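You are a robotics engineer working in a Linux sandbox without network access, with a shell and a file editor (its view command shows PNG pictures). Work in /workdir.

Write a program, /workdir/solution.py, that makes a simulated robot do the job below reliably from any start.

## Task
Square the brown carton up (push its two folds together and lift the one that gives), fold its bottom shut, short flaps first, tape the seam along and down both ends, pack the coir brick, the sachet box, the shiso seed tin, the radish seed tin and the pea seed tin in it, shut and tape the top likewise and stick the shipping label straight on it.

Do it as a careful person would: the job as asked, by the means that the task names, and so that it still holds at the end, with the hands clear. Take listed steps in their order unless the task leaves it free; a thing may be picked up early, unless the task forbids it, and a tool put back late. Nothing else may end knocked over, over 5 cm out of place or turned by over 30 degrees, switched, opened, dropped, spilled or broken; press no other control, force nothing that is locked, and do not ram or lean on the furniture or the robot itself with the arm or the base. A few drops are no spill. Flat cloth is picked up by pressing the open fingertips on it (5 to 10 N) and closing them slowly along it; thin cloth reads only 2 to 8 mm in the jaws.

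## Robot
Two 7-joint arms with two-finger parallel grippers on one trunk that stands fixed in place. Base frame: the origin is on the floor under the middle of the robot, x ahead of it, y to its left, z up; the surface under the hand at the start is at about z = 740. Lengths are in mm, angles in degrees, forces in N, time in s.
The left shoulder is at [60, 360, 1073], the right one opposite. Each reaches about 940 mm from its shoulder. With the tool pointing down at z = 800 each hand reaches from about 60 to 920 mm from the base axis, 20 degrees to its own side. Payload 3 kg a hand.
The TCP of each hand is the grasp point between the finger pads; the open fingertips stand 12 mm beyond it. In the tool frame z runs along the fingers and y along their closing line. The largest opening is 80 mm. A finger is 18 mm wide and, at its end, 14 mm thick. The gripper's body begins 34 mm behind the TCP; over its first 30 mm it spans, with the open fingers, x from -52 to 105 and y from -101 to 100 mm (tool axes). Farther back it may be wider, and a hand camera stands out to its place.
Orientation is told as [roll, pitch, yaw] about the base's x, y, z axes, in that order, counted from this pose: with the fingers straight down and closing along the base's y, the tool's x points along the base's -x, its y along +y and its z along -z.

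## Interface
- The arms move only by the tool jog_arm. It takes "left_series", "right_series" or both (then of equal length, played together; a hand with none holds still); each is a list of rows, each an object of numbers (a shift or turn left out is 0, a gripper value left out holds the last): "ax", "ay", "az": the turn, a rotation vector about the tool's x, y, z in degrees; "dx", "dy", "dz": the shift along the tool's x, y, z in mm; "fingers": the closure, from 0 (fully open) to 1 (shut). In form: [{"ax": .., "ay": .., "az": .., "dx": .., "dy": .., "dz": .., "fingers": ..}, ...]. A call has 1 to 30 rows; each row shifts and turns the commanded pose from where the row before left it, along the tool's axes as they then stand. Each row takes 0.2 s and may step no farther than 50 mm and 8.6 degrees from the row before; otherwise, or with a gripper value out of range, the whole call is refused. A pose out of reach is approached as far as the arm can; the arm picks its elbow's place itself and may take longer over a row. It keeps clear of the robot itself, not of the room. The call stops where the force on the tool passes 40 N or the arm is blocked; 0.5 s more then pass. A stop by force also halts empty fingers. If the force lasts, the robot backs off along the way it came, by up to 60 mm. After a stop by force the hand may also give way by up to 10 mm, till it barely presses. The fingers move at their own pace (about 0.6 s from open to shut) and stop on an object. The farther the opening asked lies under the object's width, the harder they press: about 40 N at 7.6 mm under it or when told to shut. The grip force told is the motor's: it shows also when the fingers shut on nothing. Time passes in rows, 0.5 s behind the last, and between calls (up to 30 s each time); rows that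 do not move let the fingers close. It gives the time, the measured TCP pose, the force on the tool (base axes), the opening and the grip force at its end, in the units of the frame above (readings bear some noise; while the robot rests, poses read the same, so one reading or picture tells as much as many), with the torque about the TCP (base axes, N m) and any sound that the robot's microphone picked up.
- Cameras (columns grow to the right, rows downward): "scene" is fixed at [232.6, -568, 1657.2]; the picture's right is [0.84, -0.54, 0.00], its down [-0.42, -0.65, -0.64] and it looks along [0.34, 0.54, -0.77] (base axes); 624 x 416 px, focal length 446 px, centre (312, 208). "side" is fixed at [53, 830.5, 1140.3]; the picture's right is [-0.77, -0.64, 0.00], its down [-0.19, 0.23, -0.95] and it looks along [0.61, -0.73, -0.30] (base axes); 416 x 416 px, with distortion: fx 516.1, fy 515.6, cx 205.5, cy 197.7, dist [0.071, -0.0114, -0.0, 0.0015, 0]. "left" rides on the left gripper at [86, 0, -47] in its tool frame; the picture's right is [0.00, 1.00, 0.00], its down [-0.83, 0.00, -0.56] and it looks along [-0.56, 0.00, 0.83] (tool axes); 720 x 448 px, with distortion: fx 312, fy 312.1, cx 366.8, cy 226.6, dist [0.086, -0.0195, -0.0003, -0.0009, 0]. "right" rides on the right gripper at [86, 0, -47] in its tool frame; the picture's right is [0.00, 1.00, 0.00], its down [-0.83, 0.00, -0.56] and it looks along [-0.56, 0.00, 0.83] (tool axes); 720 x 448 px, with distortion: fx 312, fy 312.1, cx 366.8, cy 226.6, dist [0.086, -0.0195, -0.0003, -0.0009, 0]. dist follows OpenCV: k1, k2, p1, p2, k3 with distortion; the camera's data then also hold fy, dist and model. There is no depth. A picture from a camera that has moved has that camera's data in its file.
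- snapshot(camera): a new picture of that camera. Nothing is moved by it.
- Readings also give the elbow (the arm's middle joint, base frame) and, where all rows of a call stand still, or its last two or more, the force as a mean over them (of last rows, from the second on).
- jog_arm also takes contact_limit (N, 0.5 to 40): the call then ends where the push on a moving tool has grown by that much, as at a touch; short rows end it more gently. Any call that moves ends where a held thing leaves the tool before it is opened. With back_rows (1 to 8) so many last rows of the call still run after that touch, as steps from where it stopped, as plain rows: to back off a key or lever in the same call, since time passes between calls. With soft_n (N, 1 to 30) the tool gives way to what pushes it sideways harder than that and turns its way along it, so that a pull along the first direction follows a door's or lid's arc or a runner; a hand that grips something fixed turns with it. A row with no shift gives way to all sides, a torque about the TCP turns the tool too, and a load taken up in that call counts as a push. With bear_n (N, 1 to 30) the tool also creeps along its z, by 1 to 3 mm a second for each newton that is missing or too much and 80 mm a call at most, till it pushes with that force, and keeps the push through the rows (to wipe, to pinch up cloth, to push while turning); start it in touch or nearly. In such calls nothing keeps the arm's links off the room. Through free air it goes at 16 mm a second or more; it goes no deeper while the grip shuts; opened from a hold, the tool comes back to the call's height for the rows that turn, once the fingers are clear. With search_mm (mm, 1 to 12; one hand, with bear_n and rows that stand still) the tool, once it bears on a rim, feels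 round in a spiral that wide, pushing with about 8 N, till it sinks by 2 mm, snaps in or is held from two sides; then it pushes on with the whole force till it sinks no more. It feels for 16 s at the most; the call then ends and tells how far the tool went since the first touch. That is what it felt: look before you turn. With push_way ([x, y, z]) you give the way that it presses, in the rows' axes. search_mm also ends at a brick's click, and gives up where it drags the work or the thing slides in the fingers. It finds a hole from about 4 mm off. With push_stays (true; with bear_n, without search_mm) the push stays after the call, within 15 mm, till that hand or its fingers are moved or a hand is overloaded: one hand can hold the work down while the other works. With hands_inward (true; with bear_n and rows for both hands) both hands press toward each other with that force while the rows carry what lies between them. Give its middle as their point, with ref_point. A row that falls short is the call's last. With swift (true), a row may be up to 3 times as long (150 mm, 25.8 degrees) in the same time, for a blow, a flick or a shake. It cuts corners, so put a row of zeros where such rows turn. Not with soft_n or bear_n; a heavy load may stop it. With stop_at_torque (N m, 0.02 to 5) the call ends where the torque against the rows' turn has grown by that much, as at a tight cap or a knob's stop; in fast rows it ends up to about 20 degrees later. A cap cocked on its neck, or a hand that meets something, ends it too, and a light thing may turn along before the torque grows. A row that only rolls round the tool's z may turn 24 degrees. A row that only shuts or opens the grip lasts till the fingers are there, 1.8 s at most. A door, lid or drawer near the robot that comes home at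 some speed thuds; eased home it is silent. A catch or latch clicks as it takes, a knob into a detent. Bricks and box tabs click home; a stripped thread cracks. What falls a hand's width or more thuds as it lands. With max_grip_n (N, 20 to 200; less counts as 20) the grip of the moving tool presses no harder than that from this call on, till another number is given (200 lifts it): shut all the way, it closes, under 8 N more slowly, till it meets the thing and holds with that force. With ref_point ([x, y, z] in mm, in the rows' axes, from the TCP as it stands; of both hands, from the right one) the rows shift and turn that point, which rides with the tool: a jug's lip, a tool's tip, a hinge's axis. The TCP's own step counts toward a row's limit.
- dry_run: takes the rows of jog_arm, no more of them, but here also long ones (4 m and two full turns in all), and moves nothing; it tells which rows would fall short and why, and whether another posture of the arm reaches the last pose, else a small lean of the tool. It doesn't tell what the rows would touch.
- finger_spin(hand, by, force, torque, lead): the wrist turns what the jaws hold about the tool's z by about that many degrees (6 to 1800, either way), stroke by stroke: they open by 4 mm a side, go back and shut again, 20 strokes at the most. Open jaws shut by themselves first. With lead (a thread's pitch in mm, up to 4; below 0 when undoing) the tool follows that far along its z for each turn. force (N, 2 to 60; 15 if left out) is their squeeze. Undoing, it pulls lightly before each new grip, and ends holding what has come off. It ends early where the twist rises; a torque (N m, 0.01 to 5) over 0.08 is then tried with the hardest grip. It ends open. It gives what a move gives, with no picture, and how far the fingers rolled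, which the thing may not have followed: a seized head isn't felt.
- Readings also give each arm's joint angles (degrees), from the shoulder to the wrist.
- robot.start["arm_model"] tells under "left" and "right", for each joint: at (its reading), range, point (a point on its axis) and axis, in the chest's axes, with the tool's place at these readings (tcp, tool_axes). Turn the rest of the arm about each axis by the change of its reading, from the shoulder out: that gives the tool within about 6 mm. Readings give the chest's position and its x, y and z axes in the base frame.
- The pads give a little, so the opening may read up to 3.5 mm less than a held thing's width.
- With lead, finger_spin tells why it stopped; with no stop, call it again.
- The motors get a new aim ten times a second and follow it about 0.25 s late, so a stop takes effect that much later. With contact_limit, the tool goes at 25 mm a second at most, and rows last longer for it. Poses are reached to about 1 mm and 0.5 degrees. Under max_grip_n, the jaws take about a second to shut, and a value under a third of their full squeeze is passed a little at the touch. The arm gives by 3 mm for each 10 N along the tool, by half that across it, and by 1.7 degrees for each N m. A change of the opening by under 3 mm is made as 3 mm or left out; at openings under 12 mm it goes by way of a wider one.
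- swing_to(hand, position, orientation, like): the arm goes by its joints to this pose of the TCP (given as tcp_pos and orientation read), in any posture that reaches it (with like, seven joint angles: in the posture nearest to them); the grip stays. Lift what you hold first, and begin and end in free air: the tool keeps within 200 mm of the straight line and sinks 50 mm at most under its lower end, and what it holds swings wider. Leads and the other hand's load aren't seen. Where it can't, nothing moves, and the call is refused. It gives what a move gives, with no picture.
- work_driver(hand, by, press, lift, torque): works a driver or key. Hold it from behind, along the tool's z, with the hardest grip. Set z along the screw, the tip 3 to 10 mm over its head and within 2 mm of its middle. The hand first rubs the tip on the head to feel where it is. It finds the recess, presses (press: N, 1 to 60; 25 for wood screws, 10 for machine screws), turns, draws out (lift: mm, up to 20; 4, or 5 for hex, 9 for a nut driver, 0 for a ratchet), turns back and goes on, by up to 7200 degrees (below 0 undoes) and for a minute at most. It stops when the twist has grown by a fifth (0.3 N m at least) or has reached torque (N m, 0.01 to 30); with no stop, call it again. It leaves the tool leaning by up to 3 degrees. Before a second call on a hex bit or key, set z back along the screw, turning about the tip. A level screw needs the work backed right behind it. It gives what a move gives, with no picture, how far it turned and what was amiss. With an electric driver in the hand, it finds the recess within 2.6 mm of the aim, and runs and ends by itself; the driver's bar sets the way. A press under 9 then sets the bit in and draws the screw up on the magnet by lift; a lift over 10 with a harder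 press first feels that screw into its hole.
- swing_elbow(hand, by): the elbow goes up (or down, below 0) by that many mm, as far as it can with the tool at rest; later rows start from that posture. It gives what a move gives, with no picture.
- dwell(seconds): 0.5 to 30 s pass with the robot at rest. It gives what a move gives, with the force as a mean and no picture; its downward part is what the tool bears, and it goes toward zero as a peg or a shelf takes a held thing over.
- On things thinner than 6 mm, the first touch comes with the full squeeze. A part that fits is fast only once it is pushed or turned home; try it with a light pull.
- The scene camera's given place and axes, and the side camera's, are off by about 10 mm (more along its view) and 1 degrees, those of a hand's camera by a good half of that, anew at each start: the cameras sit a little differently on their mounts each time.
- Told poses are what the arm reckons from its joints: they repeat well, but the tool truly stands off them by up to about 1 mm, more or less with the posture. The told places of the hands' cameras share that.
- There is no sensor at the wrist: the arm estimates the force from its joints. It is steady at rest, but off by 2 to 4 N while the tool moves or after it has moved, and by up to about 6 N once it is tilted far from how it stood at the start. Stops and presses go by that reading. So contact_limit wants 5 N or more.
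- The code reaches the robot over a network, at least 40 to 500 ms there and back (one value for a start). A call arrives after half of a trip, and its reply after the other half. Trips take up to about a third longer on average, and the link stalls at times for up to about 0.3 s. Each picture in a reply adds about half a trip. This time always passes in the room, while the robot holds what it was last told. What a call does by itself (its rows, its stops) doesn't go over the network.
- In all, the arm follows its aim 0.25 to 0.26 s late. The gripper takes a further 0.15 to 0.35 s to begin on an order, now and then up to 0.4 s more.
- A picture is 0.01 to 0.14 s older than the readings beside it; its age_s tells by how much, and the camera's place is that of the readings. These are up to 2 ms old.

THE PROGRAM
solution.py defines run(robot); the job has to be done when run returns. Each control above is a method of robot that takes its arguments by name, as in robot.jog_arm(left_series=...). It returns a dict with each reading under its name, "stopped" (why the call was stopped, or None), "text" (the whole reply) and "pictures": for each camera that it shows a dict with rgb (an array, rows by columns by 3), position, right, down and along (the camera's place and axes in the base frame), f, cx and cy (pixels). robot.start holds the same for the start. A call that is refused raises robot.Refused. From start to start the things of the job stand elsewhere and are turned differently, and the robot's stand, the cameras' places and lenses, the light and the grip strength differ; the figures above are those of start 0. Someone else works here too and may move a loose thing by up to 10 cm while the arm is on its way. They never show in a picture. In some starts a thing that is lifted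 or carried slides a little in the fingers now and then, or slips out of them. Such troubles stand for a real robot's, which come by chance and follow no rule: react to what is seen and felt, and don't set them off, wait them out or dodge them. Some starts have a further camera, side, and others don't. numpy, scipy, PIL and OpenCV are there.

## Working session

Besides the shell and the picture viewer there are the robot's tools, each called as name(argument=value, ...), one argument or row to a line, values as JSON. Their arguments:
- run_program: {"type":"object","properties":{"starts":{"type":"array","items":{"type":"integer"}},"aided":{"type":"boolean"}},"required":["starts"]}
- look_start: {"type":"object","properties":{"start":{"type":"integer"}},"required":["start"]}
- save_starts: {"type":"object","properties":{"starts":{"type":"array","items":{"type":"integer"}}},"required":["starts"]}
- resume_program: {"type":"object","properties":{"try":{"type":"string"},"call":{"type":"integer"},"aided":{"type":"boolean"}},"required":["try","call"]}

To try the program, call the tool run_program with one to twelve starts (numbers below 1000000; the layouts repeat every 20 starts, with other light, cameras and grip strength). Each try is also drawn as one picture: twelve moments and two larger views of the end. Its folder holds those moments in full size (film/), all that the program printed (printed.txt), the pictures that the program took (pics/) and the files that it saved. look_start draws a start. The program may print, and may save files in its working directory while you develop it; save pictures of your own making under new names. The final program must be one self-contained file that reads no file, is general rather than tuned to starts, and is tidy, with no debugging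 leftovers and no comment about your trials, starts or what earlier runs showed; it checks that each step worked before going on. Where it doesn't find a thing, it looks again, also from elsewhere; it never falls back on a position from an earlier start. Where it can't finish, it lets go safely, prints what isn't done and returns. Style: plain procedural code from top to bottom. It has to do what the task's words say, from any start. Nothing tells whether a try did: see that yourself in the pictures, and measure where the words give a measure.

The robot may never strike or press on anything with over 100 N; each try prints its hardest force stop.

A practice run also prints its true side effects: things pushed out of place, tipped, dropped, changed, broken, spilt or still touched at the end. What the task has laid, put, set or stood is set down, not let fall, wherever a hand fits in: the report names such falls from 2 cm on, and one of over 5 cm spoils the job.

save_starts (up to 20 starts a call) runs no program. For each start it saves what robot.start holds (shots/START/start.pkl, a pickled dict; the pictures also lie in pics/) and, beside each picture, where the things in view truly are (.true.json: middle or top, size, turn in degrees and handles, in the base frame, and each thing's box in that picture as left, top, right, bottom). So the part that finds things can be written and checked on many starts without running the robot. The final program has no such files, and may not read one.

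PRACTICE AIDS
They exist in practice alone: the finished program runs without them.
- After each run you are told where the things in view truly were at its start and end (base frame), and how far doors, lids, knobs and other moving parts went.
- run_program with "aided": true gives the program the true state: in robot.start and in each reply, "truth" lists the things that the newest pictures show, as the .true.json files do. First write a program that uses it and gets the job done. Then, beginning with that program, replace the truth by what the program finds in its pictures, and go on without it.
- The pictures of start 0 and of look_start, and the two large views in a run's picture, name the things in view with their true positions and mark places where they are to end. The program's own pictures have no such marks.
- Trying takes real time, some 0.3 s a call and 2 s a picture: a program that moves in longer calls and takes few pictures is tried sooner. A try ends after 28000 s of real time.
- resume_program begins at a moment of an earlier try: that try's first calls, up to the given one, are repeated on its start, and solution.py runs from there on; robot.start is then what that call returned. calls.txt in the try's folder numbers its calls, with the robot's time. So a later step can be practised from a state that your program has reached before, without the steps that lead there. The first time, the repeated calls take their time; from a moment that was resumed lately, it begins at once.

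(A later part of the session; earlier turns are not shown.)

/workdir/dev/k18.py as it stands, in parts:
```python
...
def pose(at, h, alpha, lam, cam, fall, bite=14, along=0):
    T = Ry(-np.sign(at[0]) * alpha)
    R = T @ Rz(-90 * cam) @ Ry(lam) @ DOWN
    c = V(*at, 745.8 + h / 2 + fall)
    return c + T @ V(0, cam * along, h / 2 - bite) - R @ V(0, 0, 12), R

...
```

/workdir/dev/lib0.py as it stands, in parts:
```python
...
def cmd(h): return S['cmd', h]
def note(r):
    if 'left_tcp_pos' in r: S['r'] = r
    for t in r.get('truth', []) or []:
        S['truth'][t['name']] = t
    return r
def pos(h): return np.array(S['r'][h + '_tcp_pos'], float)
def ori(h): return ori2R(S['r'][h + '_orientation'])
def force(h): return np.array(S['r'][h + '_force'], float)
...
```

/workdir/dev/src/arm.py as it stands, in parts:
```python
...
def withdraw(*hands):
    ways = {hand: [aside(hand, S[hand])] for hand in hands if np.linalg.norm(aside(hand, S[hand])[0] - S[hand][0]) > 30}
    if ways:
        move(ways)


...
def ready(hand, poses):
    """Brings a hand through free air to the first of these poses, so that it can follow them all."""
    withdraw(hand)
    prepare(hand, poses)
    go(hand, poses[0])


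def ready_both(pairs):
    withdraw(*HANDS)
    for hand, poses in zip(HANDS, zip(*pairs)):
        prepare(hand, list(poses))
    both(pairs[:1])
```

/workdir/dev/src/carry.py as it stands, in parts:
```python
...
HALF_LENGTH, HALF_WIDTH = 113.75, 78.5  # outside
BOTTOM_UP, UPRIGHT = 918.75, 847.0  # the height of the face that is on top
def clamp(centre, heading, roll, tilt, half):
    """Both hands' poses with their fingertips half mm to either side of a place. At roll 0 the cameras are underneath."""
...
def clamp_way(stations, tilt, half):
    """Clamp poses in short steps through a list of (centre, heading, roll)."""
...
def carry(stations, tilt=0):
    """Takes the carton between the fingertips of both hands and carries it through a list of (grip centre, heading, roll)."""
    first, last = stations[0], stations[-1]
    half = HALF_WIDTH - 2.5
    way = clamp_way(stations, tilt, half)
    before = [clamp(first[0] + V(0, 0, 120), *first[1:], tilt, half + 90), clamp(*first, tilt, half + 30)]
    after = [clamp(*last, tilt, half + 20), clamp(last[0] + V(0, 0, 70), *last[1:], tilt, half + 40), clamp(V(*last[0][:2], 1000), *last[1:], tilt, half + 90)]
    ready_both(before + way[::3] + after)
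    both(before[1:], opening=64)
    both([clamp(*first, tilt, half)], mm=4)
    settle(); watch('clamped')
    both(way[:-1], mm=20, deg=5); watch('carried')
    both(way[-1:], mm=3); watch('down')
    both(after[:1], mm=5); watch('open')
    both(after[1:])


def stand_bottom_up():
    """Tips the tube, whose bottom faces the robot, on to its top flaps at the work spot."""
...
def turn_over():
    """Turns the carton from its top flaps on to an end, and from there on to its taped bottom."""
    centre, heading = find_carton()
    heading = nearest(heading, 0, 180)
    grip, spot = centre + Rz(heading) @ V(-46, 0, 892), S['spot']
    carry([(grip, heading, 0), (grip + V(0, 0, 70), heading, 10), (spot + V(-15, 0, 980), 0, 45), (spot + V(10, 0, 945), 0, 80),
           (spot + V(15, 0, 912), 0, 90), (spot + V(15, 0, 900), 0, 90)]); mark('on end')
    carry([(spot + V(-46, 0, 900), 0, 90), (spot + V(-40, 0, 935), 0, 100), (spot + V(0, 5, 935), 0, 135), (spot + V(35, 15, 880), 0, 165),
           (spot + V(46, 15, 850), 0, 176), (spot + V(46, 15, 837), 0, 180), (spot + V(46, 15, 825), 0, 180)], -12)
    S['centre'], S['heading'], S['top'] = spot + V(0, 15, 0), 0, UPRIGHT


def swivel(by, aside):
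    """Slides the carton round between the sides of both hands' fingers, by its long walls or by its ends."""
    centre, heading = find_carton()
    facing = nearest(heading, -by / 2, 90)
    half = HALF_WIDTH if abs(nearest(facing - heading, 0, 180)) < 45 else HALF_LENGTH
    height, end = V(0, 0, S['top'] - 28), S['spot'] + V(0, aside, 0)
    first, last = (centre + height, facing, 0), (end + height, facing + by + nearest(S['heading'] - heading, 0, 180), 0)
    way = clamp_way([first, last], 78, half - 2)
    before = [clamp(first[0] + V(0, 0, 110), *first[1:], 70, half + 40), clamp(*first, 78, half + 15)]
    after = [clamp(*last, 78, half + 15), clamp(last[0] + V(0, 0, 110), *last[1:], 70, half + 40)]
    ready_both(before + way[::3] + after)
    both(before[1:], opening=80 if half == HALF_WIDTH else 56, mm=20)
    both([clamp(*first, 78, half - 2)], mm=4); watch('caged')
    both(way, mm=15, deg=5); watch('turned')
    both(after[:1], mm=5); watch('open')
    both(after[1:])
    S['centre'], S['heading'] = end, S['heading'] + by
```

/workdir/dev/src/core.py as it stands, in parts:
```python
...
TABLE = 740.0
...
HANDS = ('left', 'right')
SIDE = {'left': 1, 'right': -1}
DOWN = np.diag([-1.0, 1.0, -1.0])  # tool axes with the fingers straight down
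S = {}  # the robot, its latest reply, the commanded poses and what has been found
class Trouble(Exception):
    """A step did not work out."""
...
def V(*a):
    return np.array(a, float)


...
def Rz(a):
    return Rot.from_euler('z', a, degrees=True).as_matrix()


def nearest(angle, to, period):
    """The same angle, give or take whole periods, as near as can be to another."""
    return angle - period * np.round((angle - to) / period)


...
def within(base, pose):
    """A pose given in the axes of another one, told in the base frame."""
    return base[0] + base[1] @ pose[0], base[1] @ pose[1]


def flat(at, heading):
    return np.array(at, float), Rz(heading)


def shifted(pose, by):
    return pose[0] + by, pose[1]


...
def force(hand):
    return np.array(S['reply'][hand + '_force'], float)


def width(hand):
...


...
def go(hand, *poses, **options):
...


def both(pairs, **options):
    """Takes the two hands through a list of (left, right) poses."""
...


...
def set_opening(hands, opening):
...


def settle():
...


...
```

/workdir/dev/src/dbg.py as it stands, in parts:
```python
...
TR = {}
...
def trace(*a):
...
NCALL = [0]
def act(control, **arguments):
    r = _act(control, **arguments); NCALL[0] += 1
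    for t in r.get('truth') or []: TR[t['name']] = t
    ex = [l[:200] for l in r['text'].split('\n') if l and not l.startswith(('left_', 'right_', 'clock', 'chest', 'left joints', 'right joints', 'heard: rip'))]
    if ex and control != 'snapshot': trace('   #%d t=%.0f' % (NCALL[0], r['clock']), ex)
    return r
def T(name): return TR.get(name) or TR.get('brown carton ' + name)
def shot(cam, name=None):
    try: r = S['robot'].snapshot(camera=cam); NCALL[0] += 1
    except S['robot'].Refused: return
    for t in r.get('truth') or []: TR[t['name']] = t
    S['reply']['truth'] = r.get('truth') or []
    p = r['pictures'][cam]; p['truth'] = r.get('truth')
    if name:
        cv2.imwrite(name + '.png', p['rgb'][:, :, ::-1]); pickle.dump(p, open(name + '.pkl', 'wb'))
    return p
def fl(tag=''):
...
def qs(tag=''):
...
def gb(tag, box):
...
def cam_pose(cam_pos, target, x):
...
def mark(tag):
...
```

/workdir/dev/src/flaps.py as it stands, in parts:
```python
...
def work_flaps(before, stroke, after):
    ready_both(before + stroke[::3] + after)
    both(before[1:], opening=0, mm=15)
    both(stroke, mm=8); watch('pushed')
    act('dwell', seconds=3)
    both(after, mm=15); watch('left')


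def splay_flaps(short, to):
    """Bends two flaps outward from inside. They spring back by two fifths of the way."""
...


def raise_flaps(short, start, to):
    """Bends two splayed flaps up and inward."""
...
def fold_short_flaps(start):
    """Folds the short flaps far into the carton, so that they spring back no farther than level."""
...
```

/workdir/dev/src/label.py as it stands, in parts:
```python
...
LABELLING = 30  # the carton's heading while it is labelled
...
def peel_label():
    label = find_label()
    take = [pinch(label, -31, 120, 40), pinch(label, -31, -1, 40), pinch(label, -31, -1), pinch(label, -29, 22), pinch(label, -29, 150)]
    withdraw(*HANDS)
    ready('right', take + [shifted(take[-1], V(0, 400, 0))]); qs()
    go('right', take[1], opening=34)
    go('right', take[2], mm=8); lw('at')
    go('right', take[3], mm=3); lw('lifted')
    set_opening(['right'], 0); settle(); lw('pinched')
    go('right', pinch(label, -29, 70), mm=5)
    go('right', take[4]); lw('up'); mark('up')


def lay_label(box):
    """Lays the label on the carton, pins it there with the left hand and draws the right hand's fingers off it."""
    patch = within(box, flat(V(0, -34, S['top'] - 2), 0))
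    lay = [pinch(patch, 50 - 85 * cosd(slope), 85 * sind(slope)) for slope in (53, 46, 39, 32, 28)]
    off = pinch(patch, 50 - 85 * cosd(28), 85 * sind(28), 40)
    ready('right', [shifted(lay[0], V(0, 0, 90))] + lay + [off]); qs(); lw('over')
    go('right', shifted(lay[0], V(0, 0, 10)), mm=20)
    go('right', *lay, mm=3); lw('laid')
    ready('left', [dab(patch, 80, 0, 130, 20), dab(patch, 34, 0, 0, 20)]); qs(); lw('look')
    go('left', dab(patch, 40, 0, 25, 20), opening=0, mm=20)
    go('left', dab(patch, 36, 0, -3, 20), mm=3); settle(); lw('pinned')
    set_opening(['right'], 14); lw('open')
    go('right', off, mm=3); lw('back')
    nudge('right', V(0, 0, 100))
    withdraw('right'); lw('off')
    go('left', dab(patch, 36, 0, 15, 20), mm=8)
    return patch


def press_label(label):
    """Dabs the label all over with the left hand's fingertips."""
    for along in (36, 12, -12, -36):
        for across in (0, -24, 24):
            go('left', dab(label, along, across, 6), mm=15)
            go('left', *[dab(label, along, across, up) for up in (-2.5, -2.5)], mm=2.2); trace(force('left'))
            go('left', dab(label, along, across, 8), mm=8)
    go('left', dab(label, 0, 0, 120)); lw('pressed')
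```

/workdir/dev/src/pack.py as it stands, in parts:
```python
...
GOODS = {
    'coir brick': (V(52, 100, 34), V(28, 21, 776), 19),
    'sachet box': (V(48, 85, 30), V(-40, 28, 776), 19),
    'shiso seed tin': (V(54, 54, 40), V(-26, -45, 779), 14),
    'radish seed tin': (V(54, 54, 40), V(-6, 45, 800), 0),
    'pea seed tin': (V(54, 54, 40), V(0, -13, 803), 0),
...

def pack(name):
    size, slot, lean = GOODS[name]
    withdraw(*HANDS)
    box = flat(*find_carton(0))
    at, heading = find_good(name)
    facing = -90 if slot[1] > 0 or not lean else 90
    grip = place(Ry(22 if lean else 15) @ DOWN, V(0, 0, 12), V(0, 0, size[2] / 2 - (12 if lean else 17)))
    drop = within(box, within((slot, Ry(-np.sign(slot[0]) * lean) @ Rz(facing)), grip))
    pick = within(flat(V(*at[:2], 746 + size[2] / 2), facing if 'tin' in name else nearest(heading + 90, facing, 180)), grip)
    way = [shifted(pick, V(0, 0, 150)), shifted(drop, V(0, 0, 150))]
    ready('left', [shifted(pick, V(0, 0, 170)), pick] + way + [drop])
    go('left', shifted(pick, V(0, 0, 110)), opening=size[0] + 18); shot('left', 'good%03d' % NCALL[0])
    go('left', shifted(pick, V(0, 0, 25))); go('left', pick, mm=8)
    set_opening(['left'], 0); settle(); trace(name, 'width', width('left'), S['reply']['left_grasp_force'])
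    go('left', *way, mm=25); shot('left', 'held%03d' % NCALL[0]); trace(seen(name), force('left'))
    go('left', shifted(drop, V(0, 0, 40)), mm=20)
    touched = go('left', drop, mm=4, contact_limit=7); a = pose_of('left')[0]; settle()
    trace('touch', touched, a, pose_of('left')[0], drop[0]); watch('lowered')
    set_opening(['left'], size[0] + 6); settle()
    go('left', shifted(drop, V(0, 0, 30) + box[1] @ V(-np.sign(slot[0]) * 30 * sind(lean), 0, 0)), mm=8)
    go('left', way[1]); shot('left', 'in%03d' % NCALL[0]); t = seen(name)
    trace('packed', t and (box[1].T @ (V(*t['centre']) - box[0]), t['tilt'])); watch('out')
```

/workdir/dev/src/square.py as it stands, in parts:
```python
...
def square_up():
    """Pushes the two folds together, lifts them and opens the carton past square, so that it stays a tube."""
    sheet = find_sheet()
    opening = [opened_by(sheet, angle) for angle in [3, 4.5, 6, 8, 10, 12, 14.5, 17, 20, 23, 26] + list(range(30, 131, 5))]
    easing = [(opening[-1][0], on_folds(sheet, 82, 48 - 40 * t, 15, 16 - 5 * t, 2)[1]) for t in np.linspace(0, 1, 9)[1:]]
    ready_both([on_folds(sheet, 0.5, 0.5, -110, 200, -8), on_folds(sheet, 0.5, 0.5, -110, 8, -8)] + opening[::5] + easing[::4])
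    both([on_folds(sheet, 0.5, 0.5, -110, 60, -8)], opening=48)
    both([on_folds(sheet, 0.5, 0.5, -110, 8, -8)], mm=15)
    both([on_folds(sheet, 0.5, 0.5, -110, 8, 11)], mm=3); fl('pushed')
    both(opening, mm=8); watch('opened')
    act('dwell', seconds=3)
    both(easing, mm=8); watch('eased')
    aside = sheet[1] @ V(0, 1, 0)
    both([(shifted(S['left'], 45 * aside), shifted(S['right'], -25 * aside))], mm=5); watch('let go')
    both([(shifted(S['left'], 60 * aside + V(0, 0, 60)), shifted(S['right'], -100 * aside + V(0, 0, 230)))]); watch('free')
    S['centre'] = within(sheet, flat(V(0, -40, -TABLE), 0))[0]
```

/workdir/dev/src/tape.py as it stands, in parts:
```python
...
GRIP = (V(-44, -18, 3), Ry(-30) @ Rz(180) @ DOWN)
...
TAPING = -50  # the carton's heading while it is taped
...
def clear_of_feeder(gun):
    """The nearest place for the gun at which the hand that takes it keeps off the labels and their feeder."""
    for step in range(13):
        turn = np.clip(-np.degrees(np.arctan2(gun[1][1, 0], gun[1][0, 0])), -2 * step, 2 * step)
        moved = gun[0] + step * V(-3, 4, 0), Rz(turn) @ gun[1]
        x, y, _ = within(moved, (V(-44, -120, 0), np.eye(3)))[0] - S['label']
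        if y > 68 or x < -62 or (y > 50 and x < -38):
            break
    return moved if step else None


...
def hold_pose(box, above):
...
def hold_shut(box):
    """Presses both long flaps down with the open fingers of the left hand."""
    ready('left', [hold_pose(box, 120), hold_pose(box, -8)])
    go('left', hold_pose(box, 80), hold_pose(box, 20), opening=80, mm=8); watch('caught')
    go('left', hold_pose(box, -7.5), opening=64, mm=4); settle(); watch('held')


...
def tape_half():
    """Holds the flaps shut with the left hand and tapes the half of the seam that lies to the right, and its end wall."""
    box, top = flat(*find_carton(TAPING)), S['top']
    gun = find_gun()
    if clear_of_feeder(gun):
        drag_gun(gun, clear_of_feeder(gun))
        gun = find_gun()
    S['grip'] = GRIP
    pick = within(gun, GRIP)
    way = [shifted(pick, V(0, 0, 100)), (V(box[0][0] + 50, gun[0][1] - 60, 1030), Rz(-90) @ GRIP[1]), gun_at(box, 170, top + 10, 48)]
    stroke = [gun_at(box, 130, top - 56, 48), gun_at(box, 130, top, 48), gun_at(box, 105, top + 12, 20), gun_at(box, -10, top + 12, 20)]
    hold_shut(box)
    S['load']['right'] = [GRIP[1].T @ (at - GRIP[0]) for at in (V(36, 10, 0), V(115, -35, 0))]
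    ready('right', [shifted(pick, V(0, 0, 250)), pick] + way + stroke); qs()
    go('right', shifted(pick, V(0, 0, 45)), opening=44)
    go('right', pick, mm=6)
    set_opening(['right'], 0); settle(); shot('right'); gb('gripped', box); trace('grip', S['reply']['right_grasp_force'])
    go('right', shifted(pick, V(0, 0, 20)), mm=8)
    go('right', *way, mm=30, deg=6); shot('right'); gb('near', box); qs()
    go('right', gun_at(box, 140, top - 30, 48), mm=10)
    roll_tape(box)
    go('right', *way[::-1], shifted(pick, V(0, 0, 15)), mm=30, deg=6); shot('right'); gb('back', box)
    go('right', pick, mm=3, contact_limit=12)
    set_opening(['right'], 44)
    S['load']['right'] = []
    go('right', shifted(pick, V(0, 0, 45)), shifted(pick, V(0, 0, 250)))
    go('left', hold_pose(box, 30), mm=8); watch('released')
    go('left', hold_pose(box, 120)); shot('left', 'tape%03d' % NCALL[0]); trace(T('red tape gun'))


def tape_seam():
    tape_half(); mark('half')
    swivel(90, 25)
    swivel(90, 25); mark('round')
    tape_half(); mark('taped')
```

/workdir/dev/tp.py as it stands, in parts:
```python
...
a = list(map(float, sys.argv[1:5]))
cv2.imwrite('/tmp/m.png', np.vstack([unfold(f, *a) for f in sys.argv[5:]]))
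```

```bash
cd /workdir/dev/src; python3 - <<'EOF'
import re
s = open('carry.py').read()
i = s.index('def swivel(')
s = s[:i] + '''def swivel(box, heading, aside, by_ends=False):
    """Slides the carton round between the sides of both hands' fingers, by its long walls or by its ends."""
    half, extra = (HALF_LENGTH, 90) if by_ends else (HALF_WIDTH, 0)
    height, end = V(0, 0, S['top'] - 28), S['spot'] + V(0, aside, 0)
    first, last = (box[0] + height, heading_of(box) - extra, 0), (end + height, heading + extra, 0)
    way = clamp_way([first, last], 78, half - 2)
    before = [clamp(first[0] + V(0, 0, 110), *first[1:], 70, half + 40), clamp(*first, 78, half + 15)]
    after = [clamp(*last, 78, half + 15), clamp(last[0] + V(0, 0, 110), *last[1:], 70, half + 40)]
    ready_both(before + way[::3] + after); peek('swivel')
    both(before[1:], opening=56 if by_ends else 80, mm=20)
    both([clamp(*first, 78, half - 2)], mm=4); watch('caged')
    both(way, mm=15, deg=5); watch('turned')
    both(after[:1], mm=5)
    both(after[1:])
    S['centre'], S['heading'] = end, heading


def set_carton(heading, aside):
    """Slides the carton to this heading, this far to the left of the work spot. Gives where it then stands."""
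    for attempt in range(4):
        box = find_carton()
        slack = 1 + attempt / 2
        if np.linalg.norm(box[0] - S['spot'] - V(0, aside, 0)) < 10 * slack and abs(heading_of(box) - heading) < 3 * slack:
            return box
        swivel(box, heading, aside)
    raise Trouble('the carton does not stay where it is put')
'''
s = s.replace("""    centre, heading = find_carton()
    heading = nearest(heading, 0, 180)
    grip, spot = centre + Rz(heading) @ V(-46, 0, 892), S['spot']
""", """    box = set_carton(0, 0)
    grip, heading, spot = within(box, flat(V(-46, 0, 892), 0))[0], heading_of(box), S['spot']
""")
s = s.replace("    ready_both(before + way[::3] + after)\n    both(before[1:], opening=64)", "    ready_both(before + way[::3] + after); peek('carry')\n    both(before[1:], opening=64)")
s = s.replace("both(after[:1], mm=5); watch('open')", "both(after[:1], mm=5)")
s = s.replace("mark('on end')\n", "mark('on end'); carton_pictures('end')\n")
open('carry.py', 'w').write(s)
s = open('core.py').read()
s = s.replace('''def shifted(pose, by):''', '''def heading_of(pose):
    return np.degrees(np.arctan2(pose[1][1, 0], pose[1][0, 0]))


def shifted(pose, by):''')
open('core.py', 'w').write(s)
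s = open('flaps.py').read()
s = s.replace('flat(*find_carton(0))', 'find_carton()').replace("ready_both(before + stroke[::3] + after)", "ready_both(before + stroke[::3] + after); peek('flaps')").replace("both(after, mm=15); watch('left')", "both(after, mm=15)")
open('flaps.py', 'w').write(s)
s = open('pack.py').read()
s = s.replace("""    withdraw(*HANDS)
    box = flat(*find_carton(0))
""", "").replace('def pack(name):', 'def pack(name, box):').replace("; watch('out')", "").replace("; watch('lowered')", "")
open('pack.py', 'w').write(s)
s = open('tape.py').read()
s = s.replace("box, top = flat(*find_carton(TAPING)), S['top']", "box, top = set_carton(TAPING, 25), S['top']")
s = s.replace("turn = np.clip(-np.degrees(np.arctan2(gun[1][1, 0], gun[1][0, 0])),", "turn = np.clip(-heading_of(gun),")
s = s.replace("""    swivel(90, 25)
    swivel(90, 25); mark('round')
""", """    swivel(find_carton(), TAPING + 90, 25)
    swivel(find_carton(), TAPING, 25, by_ends=True); mark('round')
""")
s = s.replace("go('right', shifted(pick, V(0, 0, 45)), opening=44)\n    go('right', pick, mm=6)", "go('right', shifted(pick, V(0, 0, 110)), opening=44); shot('right', 'gunnear%03d' % NCALL[0])\n    go('right', shifted(pick, V(0, 0, 45)))\n    go('right', pick, mm=6)")
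s = s.replace("settle(); shot('right'); gb('gripped'", "settle(); shot('right', 'grip%03d' % NCALL[0]); gb('gripped'")
s = s.replace("shot('right'); gb('near', box); qs()", "shot('right', 'near%03d' % NCALL[0]); gb('near', box)")
s = s.replace("shot('right'); gb('back', box)", "shot('right', 'back%03d' % NCALL[0]); gb('back', box)")
s = s.replace("; watch('caught')", "").replace("; watch('released')", "").replace("; trace(T('red tape gun'))", "; shot('right', 'wall%03d' % NCALL[0])").replace("+ way + stroke); qs()", "+ way + stroke)")
s = s.replace("    ready('left', [hold_pose(box, 120), hold_pose(box, -8)])", "    ready('left', [hold_pose(box, 120), hold_pose(box, -8)]); shot('left', 'hold%03d' % NCALL[0])")
open('tape.py', 'w').write(s)
s = open('square.py').read()
s = s.replace("+ easing[::4])", "+ easing[::4]); peek('sheet')").replace("; watch('let go')", "").replace("; watch('free')", "")
open('square.py', 'w').write(s)
s = open('label.py').read()
s = s.replace("; qs(); lw('over')", "; lw('over', 'right')").replace("; lw('laid')", "").replace("; qs(); lw('look')", "; lw('look', 'left')").replace("; lw('pinned')", "; trace('pinned', force('left'))").replace("; lw('open')", "").replace("; lw('back')", "").replace("; lw('off')", "")
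s = s.replace("; lw('at')", "").replace("; lw('lifted')", "").replace("; lw('pinched')", "").replace("lw('up')", "lw('up', 'right')").replace("lw('pressed')", "lw('pressed', 'left')").replace("V(0, 400, 0))]); qs()", "V(0, 400, 0))]); lw('above', 'right')").replace("; trace(force('left'))", "")
open('label.py', 'w').write(s)
s = open('dbg.py').read()
s = s.replace("    for t in r.get('truth') or []: TR[t['name']] = t\n    ex", "    note(r)\n    ex").replace("    for t in r.get('truth') or []: TR[t['name']] = t\n    S['reply']['truth']", "    note(r)\n    S['reply']['truth']")
s = s.replace("def T(name)", '''def note(r):
    for t in r.get('truth') or []:
        o = TR.get(t['name']); TR[t['name']] = t
        if o and 'centre' in t and not t['name'].startswith('brown carton ') and np.linalg.norm(V(*t['centre']) - o['centre']) > 12:
            d = min(np.linalg.norm(V(*r[h + '_tcp_pos']) - c) for h in HANDS for c in (t['centre'], o['centre']))
            if d > (200 if 'carton' in t['name'] or 'gun' in t['name'] else 70): trace('   MOVED #%d' % NCALL[0], t['name'], o['centre'], o.get('yaw'), '->', t['centre'], t.get('yaw'), 'L', r['left_tcp_pos'], 'R', r['right_tcp_pos'])
def T(name)''')
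s = s.replace("p['truth'] = r.get('truth')", "p['truth'] = r.get('truth'); p['all'] = dict(TR); p['state'] = {k: S.get(k) for k in ('centre', 'heading', 'top', 'left', 'right', 'label', 'gun')}; p['reply'] = {k: v for k, v in r.items() if k not in ('pictures', 'truth', 'text')}")
s = s.replace("cv2.imwrite(name + '.png', p['rgb'][:, :, ::-1]); pickle.dump", "pickle.dump")
open('dbg.py', 'w').write(s)
EOF
cat > aid.py <<'EOF'


# ---------------------------------------------------------------- truth stand-ins
def watch(tag):
    fl(tag)
def peek(tag):
    n = NCALL[0]
    for h in HANDS: shot(h, 'peek_%s%03d%s' % (tag, n, h[0]))
def carton_pictures(tag):
    ready_both([[(S['centre'] + V(-20, 250 * SIDE[hand], 1030), Rz(-90 * SIDE[hand]) @ DOWN) for hand in HANDS]])
    n = NCALL[0]; a = []
    for h in HANDS: shot(h, '%s%03d%s' % (tag, n, h[0])); a += S['reply']['truth']
    if not any(t['name'] == 'brown carton' for t in a): shot('scene'); a += S['reply']['truth']
    S['reply']['truth'] = a; fl(tag)
def find_sheet():
    carton_pictures('sheet'); c = T('brown carton')
    return flat(V(*c['centre'][:2], TABLE), nearest(c['yaw'] + 90, 0, 180))
def find_tube():
    carton_pictures('tube'); c = T('brown carton'); h = nearest(c['yaw'] + 90, 0, 180)
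    return V(*c['centre'][:2], 0) - Rz(h) @ V(0, 77, 0), h
def find_carton():
    carton_pictures('box'); c = T('brown carton'); h = nearest(c['yaw'], S['heading'], 180)
    p = V(*c['centre'][:2], 0); side = np.sign((Rz(h).T @ (p - S['centre']))[1])
    S['centre'] = p - Rz(h) @ V(0, side * 77, 0)
    trace('carton', S['centre'], h)
    return flat(S['centre'], h)
def survey():
    S['shelf'], S['centre'] = 515, V(520, 0, 0)
    shot('scene', 'scene')
    ready_both([[(V(380, 330 * SIDE[hand], 1030), DOWN) for hand in HANDS]])
    set_opening(HANDS, 80); settle()
    for h in HANDS: shot(h, 'sv0' + h[0])
    S['label'] = V(*T('shipping label')['centre']); S['shelf'] = S['label'][0] + 45
    g = T('red tape gun'); S['gun'] = flat(V(*g['centre'][:2], 769), g['yaw'])
    S['spot'] = V(np.clip(560, S['label'][0] - 70, S['label'][0] + 15), S['gun'][0][1] + 250, 0)
    targets = V(*T('picking board')['centre'][:2], 770), (S['label'] + S['gun'][0]) / 2
    for k, (d, yaw) in enumerate([((-120, 0, 290), 0), ((-10, 110, 270), -70), ((-190, 40, 240), -15), ((-10, -110, 270), 70), ((30, 0, 290), 0)]):
        both([[cam_pose(t + V(*d) * V(1, side, 1), t, Rz(yaw * side) @ V(-1, 0, 0)) for t, side in zip(targets, (1, -1))]])
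        for h in HANDS: shot(h, 'sv%d%s' % (k + 1, h[0]))
    c = T('brown carton'); S['centre'] = within(flat(V(*c['centre'][:2], 0), nearest(c['yaw'] + 90, 0, 180)), flat(V(0, -75, 0), 0))[0]
    S['heading'] = 0; S['top'] = BOTTOM_UP
    trace('spot', S['spot'], 'label', S['label'], 'gun', S['gun'][0])
def find_gun():
    ready('right', [shifted(within(S['gun'], GRIP), V(0, 0, 250))])
    shot('right', 'gun%03d' % NCALL[0]); g = seen('red tape gun'); trace('gun', g and (g['centre'], g['yaw']))
    if g: S['gun'] = flat(V(*g['centre'][:2], 769), g['yaw'])
    return S['gun']
def seen(name):
    return next((t for t in S['reply'].get('truth') or [] if t['name'] == name), None)
def find_good(name):
    t = T(name); return V(*t['centre']), t['yaw']
def find_label():
    ready('right', [cam_pose(S['label'] + V(-60, 0, 230), S['label'], V(-1, 0, 0))]); shot('right', 'label%03d' % NCALL[0])
    t = T('shipping label'); return flat(V(*t['centre']), nearest(t['yaw'] + 90, 0, 180))
def lw(tag, hand):
    shot(hand, 'lab_%s%03d' % (tag, NCALL[0])); t = seen('shipping label')
    trace(tag, NCALL[0], t and {k: v for k, v in t.items() if k not in ('name', 'box', 'size')}, 'w', width('right'), 'FR', force('right'), 'FL', force('left'))
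EOF
cat > t9.py <<'EOF'
def trial():
    survey(); mark('surveyed')
    square_up(); mark('squared')
    stand_bottom_up(); mark('stood')
    splay_flaps(False, -90)
    fold_short_flaps(0)
    raise_flaps(False, -50, 90); mark('bottom folded')
    tape_seam()
    turn_over(); mark('upright')
    splay_flaps(False, -120)
    splay_flaps(True, -127.5); mark('splayed')
    box = find_carton()
    for name in GOODS:
        pack(name, box)
    mark('packed')
    raise_flaps(True, -73, 8)
    fold_short_flaps(-15)
    raise_flaps(False, -70, 95); mark('top folded')
    tape_seam()
    box = set_carton(LABELLING, 25); mark('label')
    peel_label()
    press_label(lay_label(box))
    carton_pictures('done')
EOF
cat > ../mont.py <<'EOF'
import sys, cv2, numpy as np, pickle, os
cols, scale = int(sys.argv[1]), float(sys.argv[2])
ims = []
for f in sys.argv[3:]:
    im = pickle.load(open(f, 'rb'))['rgb'][:, :, ::-1].copy() if f.endswith('.pkl') else cv2.imread(f)
    im = cv2.resize(im, None, fx=scale, fy=scale, interpolation=cv2.INTER_AREA if scale < 1 else cv2.INTER_CUBIC)
    cv2.putText(im, os.path.basename(os.path.dirname(os.path.abspath(f)))[-7:] + ' ' + os.path.basename(f)[:-4], (3, 14), 0, 0.45, (0, 255, 255), 1)
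    ims.append(im)
h, w = max(i.shape[0] for i in ims), max(i.shape[1] for i in ims)
out = np.zeros((h * -(-len(ims) // cols), w * cols, 3), np.uint8)
for k, im in enumerate(ims): out[k // cols * h:k // cols * h + im.shape[0], k % cols * w:k % cols * w + im.shape[1]] = im
cv2.imwrite('/tmp/m.png', out)
EOF
../mk2.sh square carry flaps tape pack label aid t9
```

```text
ok
```

run_program(
  starts=[5,10,2],
  aided=true,
)

```text
start 5: the program ran to its end; ended at 67 s after 48 calls; force stops 1, the hardest at 40 N; side effects: kit carton is still touched; kit carton right is still touched; kit carton left is still touched; picture: runs/089_start5/film.png
truly, at the start (base frame, mm): brown carton middle [425.0, 116.0, 742.0], turned -59.0 degrees; coir brick middle [422.0, 396.0, 763.0], turned 77.0 degrees; brown carton inside top [387.0, 93.0, 818.0], turned -59.0 degrees; sachet box middle [557.0, 359.0, 761.0], turned 70.0 degrees; shiso seed tin middle [604.0, 443.0, 766.0], turned 66.0 degrees; radish seed tin middle [515.0, 468.0, 766.0], turned 76.0 degrees; pea seed tin middle [426.0, 493.0, 766.0], turned 86.0 degrees; shipping label middle [483.0, -409.0, 815.0], turned -90.0 degrees; brown carton back top flap middle [579.0, 34.0, 751.0], turned to 0.0 degrees (shut 90.0, open 0.0); brown carton back wall middle [503.0, -12.0, 751.0], turned to 178.0 degrees (shut 90.0, open 0.0); brown carton right wall middle [521.0, -42.0, 744.0], turned to 2.0 degrees (shut 90.0, open 0.0); picking board middle [502.0, 422.0, 743.0], turned 74.0 degrees; brown carton back bottom flap middle [427.0, -58.0, 751.0], turned to 0.0 degrees (shut 90.0, open 0.0); brown carton right bottom flap middle [449.0, -86.0, 744.0], turned to -0.0 degrees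 (shut 90.0, open 0.0); brown carton front top flap middle [501.0, 162.0, 742.0], turned to 0.0 degrees (shut 90.0, open 0.0); red tape gun middle [498.0, -236.0, 769.0], turned 11.0 degrees
truly, at the end (base frame, mm): brown carton middle [409.0, 143.0, 852.0], turned -59.0 degrees; coir brick middle [422.0, 396.0, 763.0], turned 77.0 degrees; sachet box middle [557.0, 359.0, 761.0], turned 70.0 degrees; shiso seed tin middle [604.0, 443.0, 766.0], turned 66.0 degrees; radish seed tin middle [515.0, 468.0, 766.0], turned 76.0 degrees; pea seed tin middle [426.0, 493.0, 766.0], turned 86.0 degrees; shipping label middle [483.0, -409.0, 815.0], turned -90.0 degrees; brown carton right wall middle [455.0, 67.0, 757.0], turned to 95.3 degrees (shut 90.0, open 0.0); brown carton left wall middle [440.0, 91.0, 979.0], turned to 95.3 degrees (shut 90.0, open 0.0); brown carton right bottom flap middle [382.0, 23.0, 757.0], turned to -0.0 degrees (shut 90.0, open 0.0); brown carton right top flap middle [527.0, 111.0, 757.0], turned to 0.1 degrees (shut 90.0, open 0.0); brown carton left top flap middle [513.0, 135.0, 979.0], turned to 0.0 degrees (shut 90.0, open 0.0); brown carton left bottom flap middle [367.0, 47.0, 979.0], turned to 0.0 degrees (shut 90.0, open 0.0); brown carton back wall middle [486.0, 15.0, 885.0], turned to 84.7 degrees (shut 90.0, open 0.0); brown carton back bottom flap middle [410.0, -31.0, 885.0], turned to 0.0 degrees (shut 90.0, open 0.0); brown carton back top flap middle [562.0, 60.0, 885.0], turned to 0.0 degrees (shut 90.0, open 0.0)
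truly, parts that move: brown carton back top flap turns from 90 (shut) to 0 (open) degrees: 0 at the start, 0 to 0 on the way, 0 at the end; brown carton back wall turns from 90 (shut) to 0 (open) degrees: 178 at the start, 45 to 178 on the way, 84.7 at the end; brown carton right wall turns from 90 (shut) to 0 (open) degrees: 2 at the start, 2 to 135 on the way, 95.3 at the end; brown carton back bottom flap turns from 90 (shut) to 0 (open) degrees: 0 at the start, 0 to 0 on the way, 0 at the end; brown carton right bottom flap turns from 90 (shut) to 0 (open) degrees: -0 at the start, -0 to -0 on the way, -0 at the end; brown carton front top flap turns from 90 (shut) to 0 (open) degrees: 0 at the start, 0 to 0 on the way, 0 at the end; brown carton left top flap turns from 90 (shut) to 0 (open) degrees: 0 at the start, 0 to 0 on the way, 0 at the end; brown carton left wall turns from 90 (shut) to 0 (open) degrees: 2 at the start, 2 to 135 on the way, 95.3 at the end

start 10: the program ran to its end; ended at 26 s after 26 calls; force stops 0; side effects: none; picture: runs/089_start10/film.png
truly, at the start (base frame, mm): brown carton middle [648.0, 204.0, 742.0], turned -78.0 degrees; coir brick middle [548.0, 431.0, 763.0], turned 103.0 degrees; brown carton inside top [604.0, 195.0, 818.0], turned -78.0 degrees; sachet box middle [686.0, 456.0, 761.0], turned 96.0 degrees; shiso seed tin middle [691.0, 553.0, 766.0], turned 92.0 degrees; radish seed tin middle [600.0, 536.0, 766.0], turned 102.0 degrees; pea seed tin middle [510.0, 520.0, 766.0], turned 112.0 degrees; shipping label middle [700.0, -362.0, 815.0], turned -85.0 degrees; brown carton back bottom flap middle [592.0, 39.0, 751.0], turned to 0.0 degrees (shut 90.0, open 0.0); brown carton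 right bottom flap middle [603.0, 6.0, 744.0], turned to -0.0 degrees (shut 90.0, open 0.0); brown carton front bottom flap middle [561.0, 186.0, 742.0], turned to 0.0 degrees (shut 90.0, open 0.0); brown carton back wall middle [679.0, 58.0, 751.0], turned to 178.0 degrees (shut 90.0, open 0.0); brown carton left bottom flap middle [557.0, 221.0, 748.0], turned to 0.0 degrees (shut 90.0, open 0.0); red tape gun middle [620.0, -154.0, 769.0], turned 10.0 degrees; brown carton left wall middle [640.0, 239.0, 748.0], turned to 2.0 degrees (shut 90.0, open 0.0); brown carton back top flap middle [766.0, 76.0, 751.0], turned to 0.0 degrees (shut 90.0, open 0.0)
truly, at the end (base frame, mm): brown carton middle [648.0, 204.0, 742.0], turned -78.0 degrees; coir brick middle [548.0, 431.0, 763.0], turned 103.0 degrees; brown carton inside top [604.0, 195.0, 818.0], turned -78.0 degrees; sachet box middle [686.0, 456.0, 761.0], turned 96.0 degrees; shiso seed tin middle [691.0, 553.0, 766.0], turned 92.0 degrees; radish seed tin middle [600.0, 536.0, 766.0], turned 102.0 degrees; pea seed tin middle [510.0, 520.0, 766.0], turned 112.0 degrees; shipping label middle [700.0, -362.0, 815.0], turned -85.0 degrees; picking board middle [609.0, 489.0, 743.0], turned 100.0 degrees; label feeder middle [733.0, -360.0, 777.0], turned -85.0 degrees; red tape gun middle [620.0, -154.0, 769.0], turned 10.0 degrees; brown carton left top flap middle [723.0, 257.0, 748.0], turned to 0.0 degrees (shut 90.0, open 0.0); brown carton left wall middle [640.0, 239.0, 748.0], turned to 2.0 degrees (shut 90.0, open 0.0); carton leaflet middle [974.0, -96.0, 873.0], turned -83.0 degrees; brown carton front top flap middle [734.0, 223.0, 742.0], turned to 0.0 degrees (shut 90.0, open 0.0); brown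 carton left bottom flap middle [557.0, 221.0, 748.0], turned to 0.0 degrees (shut 90.0, open 0.0)
truly, parts that move: brown carton back bottom flap turns from 90 (shut) to 0 (open) degrees: 0 at the start, 0 to 0 on the way, 0 at the end; brown carton right bottom flap turns from 90 (shut) to 0 (open) degrees: -0 at the start, -0 to -0 on the way, -0 at the end; brown carton front bottom flap turns from 90 (shut) to 0 (open) degrees: 0 at the start, 0 to 0 on the way, 0 at the end; brown carton back wall turns from 90 (shut) to 0 (open) degrees: 178 at the start, 178 to 178 on the way, 178 at the end; brown carton left bottom flap turns from 90 (shut) to 0 (open) degrees: 0 at the start, 0 to 0 on the way, 0 at the end; brown carton left wall turns from 90 (shut) to 0 (open) degrees: 2 at the start, 2 to 2 on the way, 2 at the end; brown carton back top flap turns from 90 (shut) to 0 (open) degrees: 0 at the start, 0 to 0 on the way, 0 at the end; brown carton left top flap turns from 90 (shut) to 0 (open) degrees: 0 at the start, 0 to 0 on the way, 0 at the end

start 2: the program ran to its end; ended at 43 s after 42 calls; force stops 1, the hardest at 40 N; side effects: kit gun is still touched; picture: runs/089_start2/film.png
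truly, at the start (base frame, mm): brown carton middle [405.0, 29.0, 742.0], turned -69.0 degrees; coir brick middle [598.0, 318.0, 763.0], turned -153.0 degrees; brown carton inside top [363.0, 13.0, 818.0], turned -69.0 degrees; sachet box middle [541.0, 445.0, 761.0], turned -160.0 degrees; shiso seed tin middle [446.0, 427.0, 766.0], turned -164.0 degrees; radish seed tin middle [484.0, 343.0, 766.0], turned -154.0 degrees; pea seed tin middle [521.0, 259.0, 766.0], turned -144.0 degrees; shipping label middle [523.0, -452.0, 815.0], turned -92.0 degrees; brown carton back top flap middle [541.0, -79.0, 751.0], turned to 0.0 degrees (shut 90.0, open 0.0); brown carton back wall middle [458.0, -111.0, 751.0], turned to 178.0 degrees (shut 90.0, open 0.0); picking board middle [527.0, 363.0, 743.0], turned -156.0 degrees; red tape gun middle [500.0, -290.0, 769.0], turned 13.0 degrees; brown carton back bottom flap middle [375.0, -143.0, 751.0], turned to 0.0 degrees (shut 90.0, open 0.0); brown carton right bottom flap middle [391.0, -174.0, 744.0], turned to -0.0 degrees (shut 90.0, open 0.0); brown carton front top flap middle [488.0, 61.0, 742.0], turned to 0.0 degrees (shut 90.0, open 0.0); carton leaflet middle [829.0, -190.0, 873.0], turned -86.0 degrees
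truly, at the end (base frame, mm): brown carton middle [405.0, 29.0, 742.0], turned -69.0 degrees; coir brick middle [598.0, 318.0, 763.0], turned -153.0 degrees; sachet box middle [541.0, 445.0, 761.0], turned -160.0 degrees; shiso seed tin middle [446.0, 427.0, 766.0], turned -164.0 degrees; radish seed tin middle [484.0, 343.0, 766.0], turned -154.0 degrees; pea seed tin middle [521.0, 259.0, 766.0], turned -144.0 degrees; shipping label middle [523.0, -452.0, 815.0], turned -92.0 degrees; red tape gun middle [499.0, -292.0, 772.0], turned 10.0 degrees; brown carton left wall middle [393.0, 62.0, 748.0], turned to 2.0 degrees (shut 90.0, open 0.0); brown carton left bottom flap middle [313.0, 32.0, 748.0], turned to 0.0 degrees (shut 90.0, open 0.0); brown carton left top flap middle [472.0, 92.0, 748.0], turned to 0.0 degrees (shut 90.0, open 0.0); brown carton back wall middle [458.0, -111.0, 751.0], turned to 178.0 degrees (shut 90.0, open 0.0); brown carton right top flap middle [550.0, -114.0, 744.0], turned to -0.0 degrees (shut 90.0, open 0.0); brown carton right bottom flap middle [391.0, -174.0, 744.0], turned to -0.0 degrees (shut 90.0, open 0.0); brown carton back top flap middle [541.0, -79.0, 751.0], turned to 0.0 degrees (shut 90.0, open 0.0); brown carton back bottom flap middle [375.0, -143.0, 751.0], turned to 0.0 degrees (shut 90.0, open 0.0)
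truly, parts that move: brown carton back top flap turns from 90 (shut) to 0 (open) degrees: 0 at the start, 0 to 0 on the way, 0 at the end; brown carton back wall turns from 90 (shut) to 0 (open) degrees: 178 at the start, 178 to 178 on the way, 178 at the end; brown carton back bottom flap turns from 90 (shut) to 0 (open) degrees: 0 at the start, 0 to 0 on the way, 0 at the end; brown carton right bottom flap turns from 90 (shut) to 0 (open) degrees: -0 at the start, -0 to -0 on the way, -0 at the end; brown carton front top flap turns from 90 (shut) to 0 (open) degrees: 0 at the start, 0 to 0 on the way, 0 at the end; brown carton left top flap turns from 90 (shut) to 0 (open) degrees: 0 at the start, 0 to 0 on the way, 0 at the end; brown carton left wall turns from 90 (shut) to 0 (open) degrees: 2 at the start, 2 to 2 on the way, 2 at the end; brown carton right wall turns from 90 (shut) to 0 (open) degrees: 2 at the start, 2 to 2 on the way, 2 at the end
```

```bash
cd /workdir/runs; for r in 5 10 2; do echo == $r; grep -v "swung" 089_start$r/log.txt | cut -c1-260 | grep -v "^    \(~\|\^\)"; done; python3 ../dev/mont.py 3 0.9 089_start5/stop_{scene,left,right}.pkl 089_start2/stop_{scene,left,right}.pkl
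```

```text
== 5
ready left direct 13/q4
ready right direct 12/sh
spot [498.  14.   0.] label [ 483. -409.  815.] gun [ 498. -236.  769.]
MARK surveyed 24 t=24
ready left direct 22/sh
ready right direct 22/sh
sheet #30 t=33 c=[425.0, 116.0, 742.0] yaw -59.0 tilt 0 [2.0]  | FL[ 0.8  0.9 -0.2] FR[0.  0.3 0.2]
ready left direct -99/jp
   best 9/q2
   plan 4 1 24
ready right direct 23/sh
pushed #39 t=44 c=[427.0, 115.0, 742.0] yaw -59.0 tilt 0 [177.9]  | FL[-13.7  24.6   2.7] FR[ 12.8 -23.8   0.3]
opened #42 t=59 c=[409.0, 143.0, 850.0] yaw -59.0 tilt 83 [45.0]  | FL[-2.8  4.3  6.2] FR[ 2.6 -2.4 -4. ]
   #44 t=67 ['stops so far: 1, the hardest at 40 N', 'stopped in row 16 (right hand): the force on the tool passed its limit at 40 N (the readings are from after the stop); the commanded pose is now the measured one']
  File "solution.py", line 459, in square_up
    both(easing, mm=8); watch('eased')
  File "solution.py", line 166, in both
    return move(dict(zip(HANDS, zip(*pairs))), **options)
  File "solution.py", line 154, in move
    raise Trouble(reply['stopped'] or 'a hand fell short of its aim')
<run_path>.Trouble: stopped in row 16 (right hand): the force on the tool passed its limit at 40 N (the readings are from after the stop); the commanded pose is now the measured one

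TROUBLE stopped in row 16 (right hand): the force on the tool passed its limit at 40 N (the readings are from after the stop); the commanded pose is now the measured one
 qL [-37. -51.  67. 154.  60.  61. -73.] qR [  -9.   47.   40.  120.   25.   30. -121.]
 #44 t=67 c=[409.0, 143.0, 852.0] yaw -59.0 tilt 83 [84.6]  | FL[-1.   0.3  0.4] FR[ 0.   0.9 -0.4]
left [397.5 162.  972.4] [0.0, -7.5, -59.1]
right [494.3  -2.  765.3] [-0.1, -40.9, 121.0]
== 10
ready left direct 13/q4
ready right direct 13/q4
   #22 t=26 ['right hand out of reach, approached as far as the arm can: row 9 (row 9: the arm is stretched; short by 7.0 mm and 7.0 degrees)']
  File "solution.py", line 857, in survey
    both([[cam_pose(t + V(*d) * V(1, side, 1), t, Rz(yaw * side) @ V(-1, 0, 0)) for t, side in zip(targets, (1, -1))]])
  File "solution.py", line 166, in both
    return move(dict(zip(HANDS, zip(*pairs))), **options)
  File "solution.py", line 154, in move
    raise Trouble(reply['stopped'] or 'a hand fell short of its aim')
<run_path>.Trouble: a hand fell short of its aim

TROUBLE a hand fell short of its aim
 qL [-12.  47.   3.  61.  -6. 109.  -2.] qR [  7.  63.  -3.  29.  12. 122.  22.]
 #22 t=26 c=[648.0, 204.0, 742.0] yaw -78.0 tilt 0 [2.0]  | FL[-0.5  0.5  0.3] FR[-0.3  1.8 -0.5]
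left [669.  485.4 969.8] [2.3, 37.7, 8.0]
right [ 713.6 -251.1  992.3] [-4.4, 35.5, -15.6]
== 2
ready left direct 13/q4
ready right direct 13/q4
spot [538. -40.   0.] label [ 523. -452.  815.] gun [ 500. -290.  769.]
MARK surveyed 24 t=24
ready left direct 22/q4
ready right direct 18/q4
sheet #30 t=33 c=[405.0, 29.0, 742.0] yaw -69.0 tilt 0 [2.0]  | FL[-0.3 -0.1  0.2] FR[ 1.9 -1.7 -0.2]
ready left direct 9/q4
   best 16/q4
   plan 11 1 33
ready right direct 18/q4
   #38 t=42 ['stops so far: 1, the hardest at 40 N', 'stopped in row 3 (right hand): the force on the tool passed its limit at 40 N (the readings are from after the stop); the commanded pose is now the measured one']
  File "solution.py", line 455, in square_up
    both([on_folds(sheet, 0.5, 0.5, -110, 8, -8)], mm=15)
  File "solution.py", line 166, in both
    return move(dict(zip(HANDS, zip(*pairs))), **options)
  File "solution.py", line 154, in move
    raise Trouble(reply['stopped'] or 'a hand fell short of its aim')
<run_path>.Trouble: stopped in row 3 (right hand): the force on the tool passed its limit at 40 N (the readings are from after the stop); the commanded pose is now the measured one

TROUBLE stopped in row 3 (right hand): the force on the tool passed its limit at 40 N (the readings are from after the stop); the commanded pose is now the measured one
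 qL [-55. -51. 107. 153.  84.  48. -88.] qR [ 14.  18.   2. 144. -12.  18. -84.]
 #38 t=42 c=[405.0, 29.0, 742.0] yaw -69.0 tilt 0 [178.0]  | FL[0.3 1.3 0.1] FR[-0.2 -2.1  2.2]
left [359.8 146.1 797.4] [-0.1, -0.1, -68.9]
right [ 504.3 -227.1  801.6] [-0.5, 3.2, 111.1]
```

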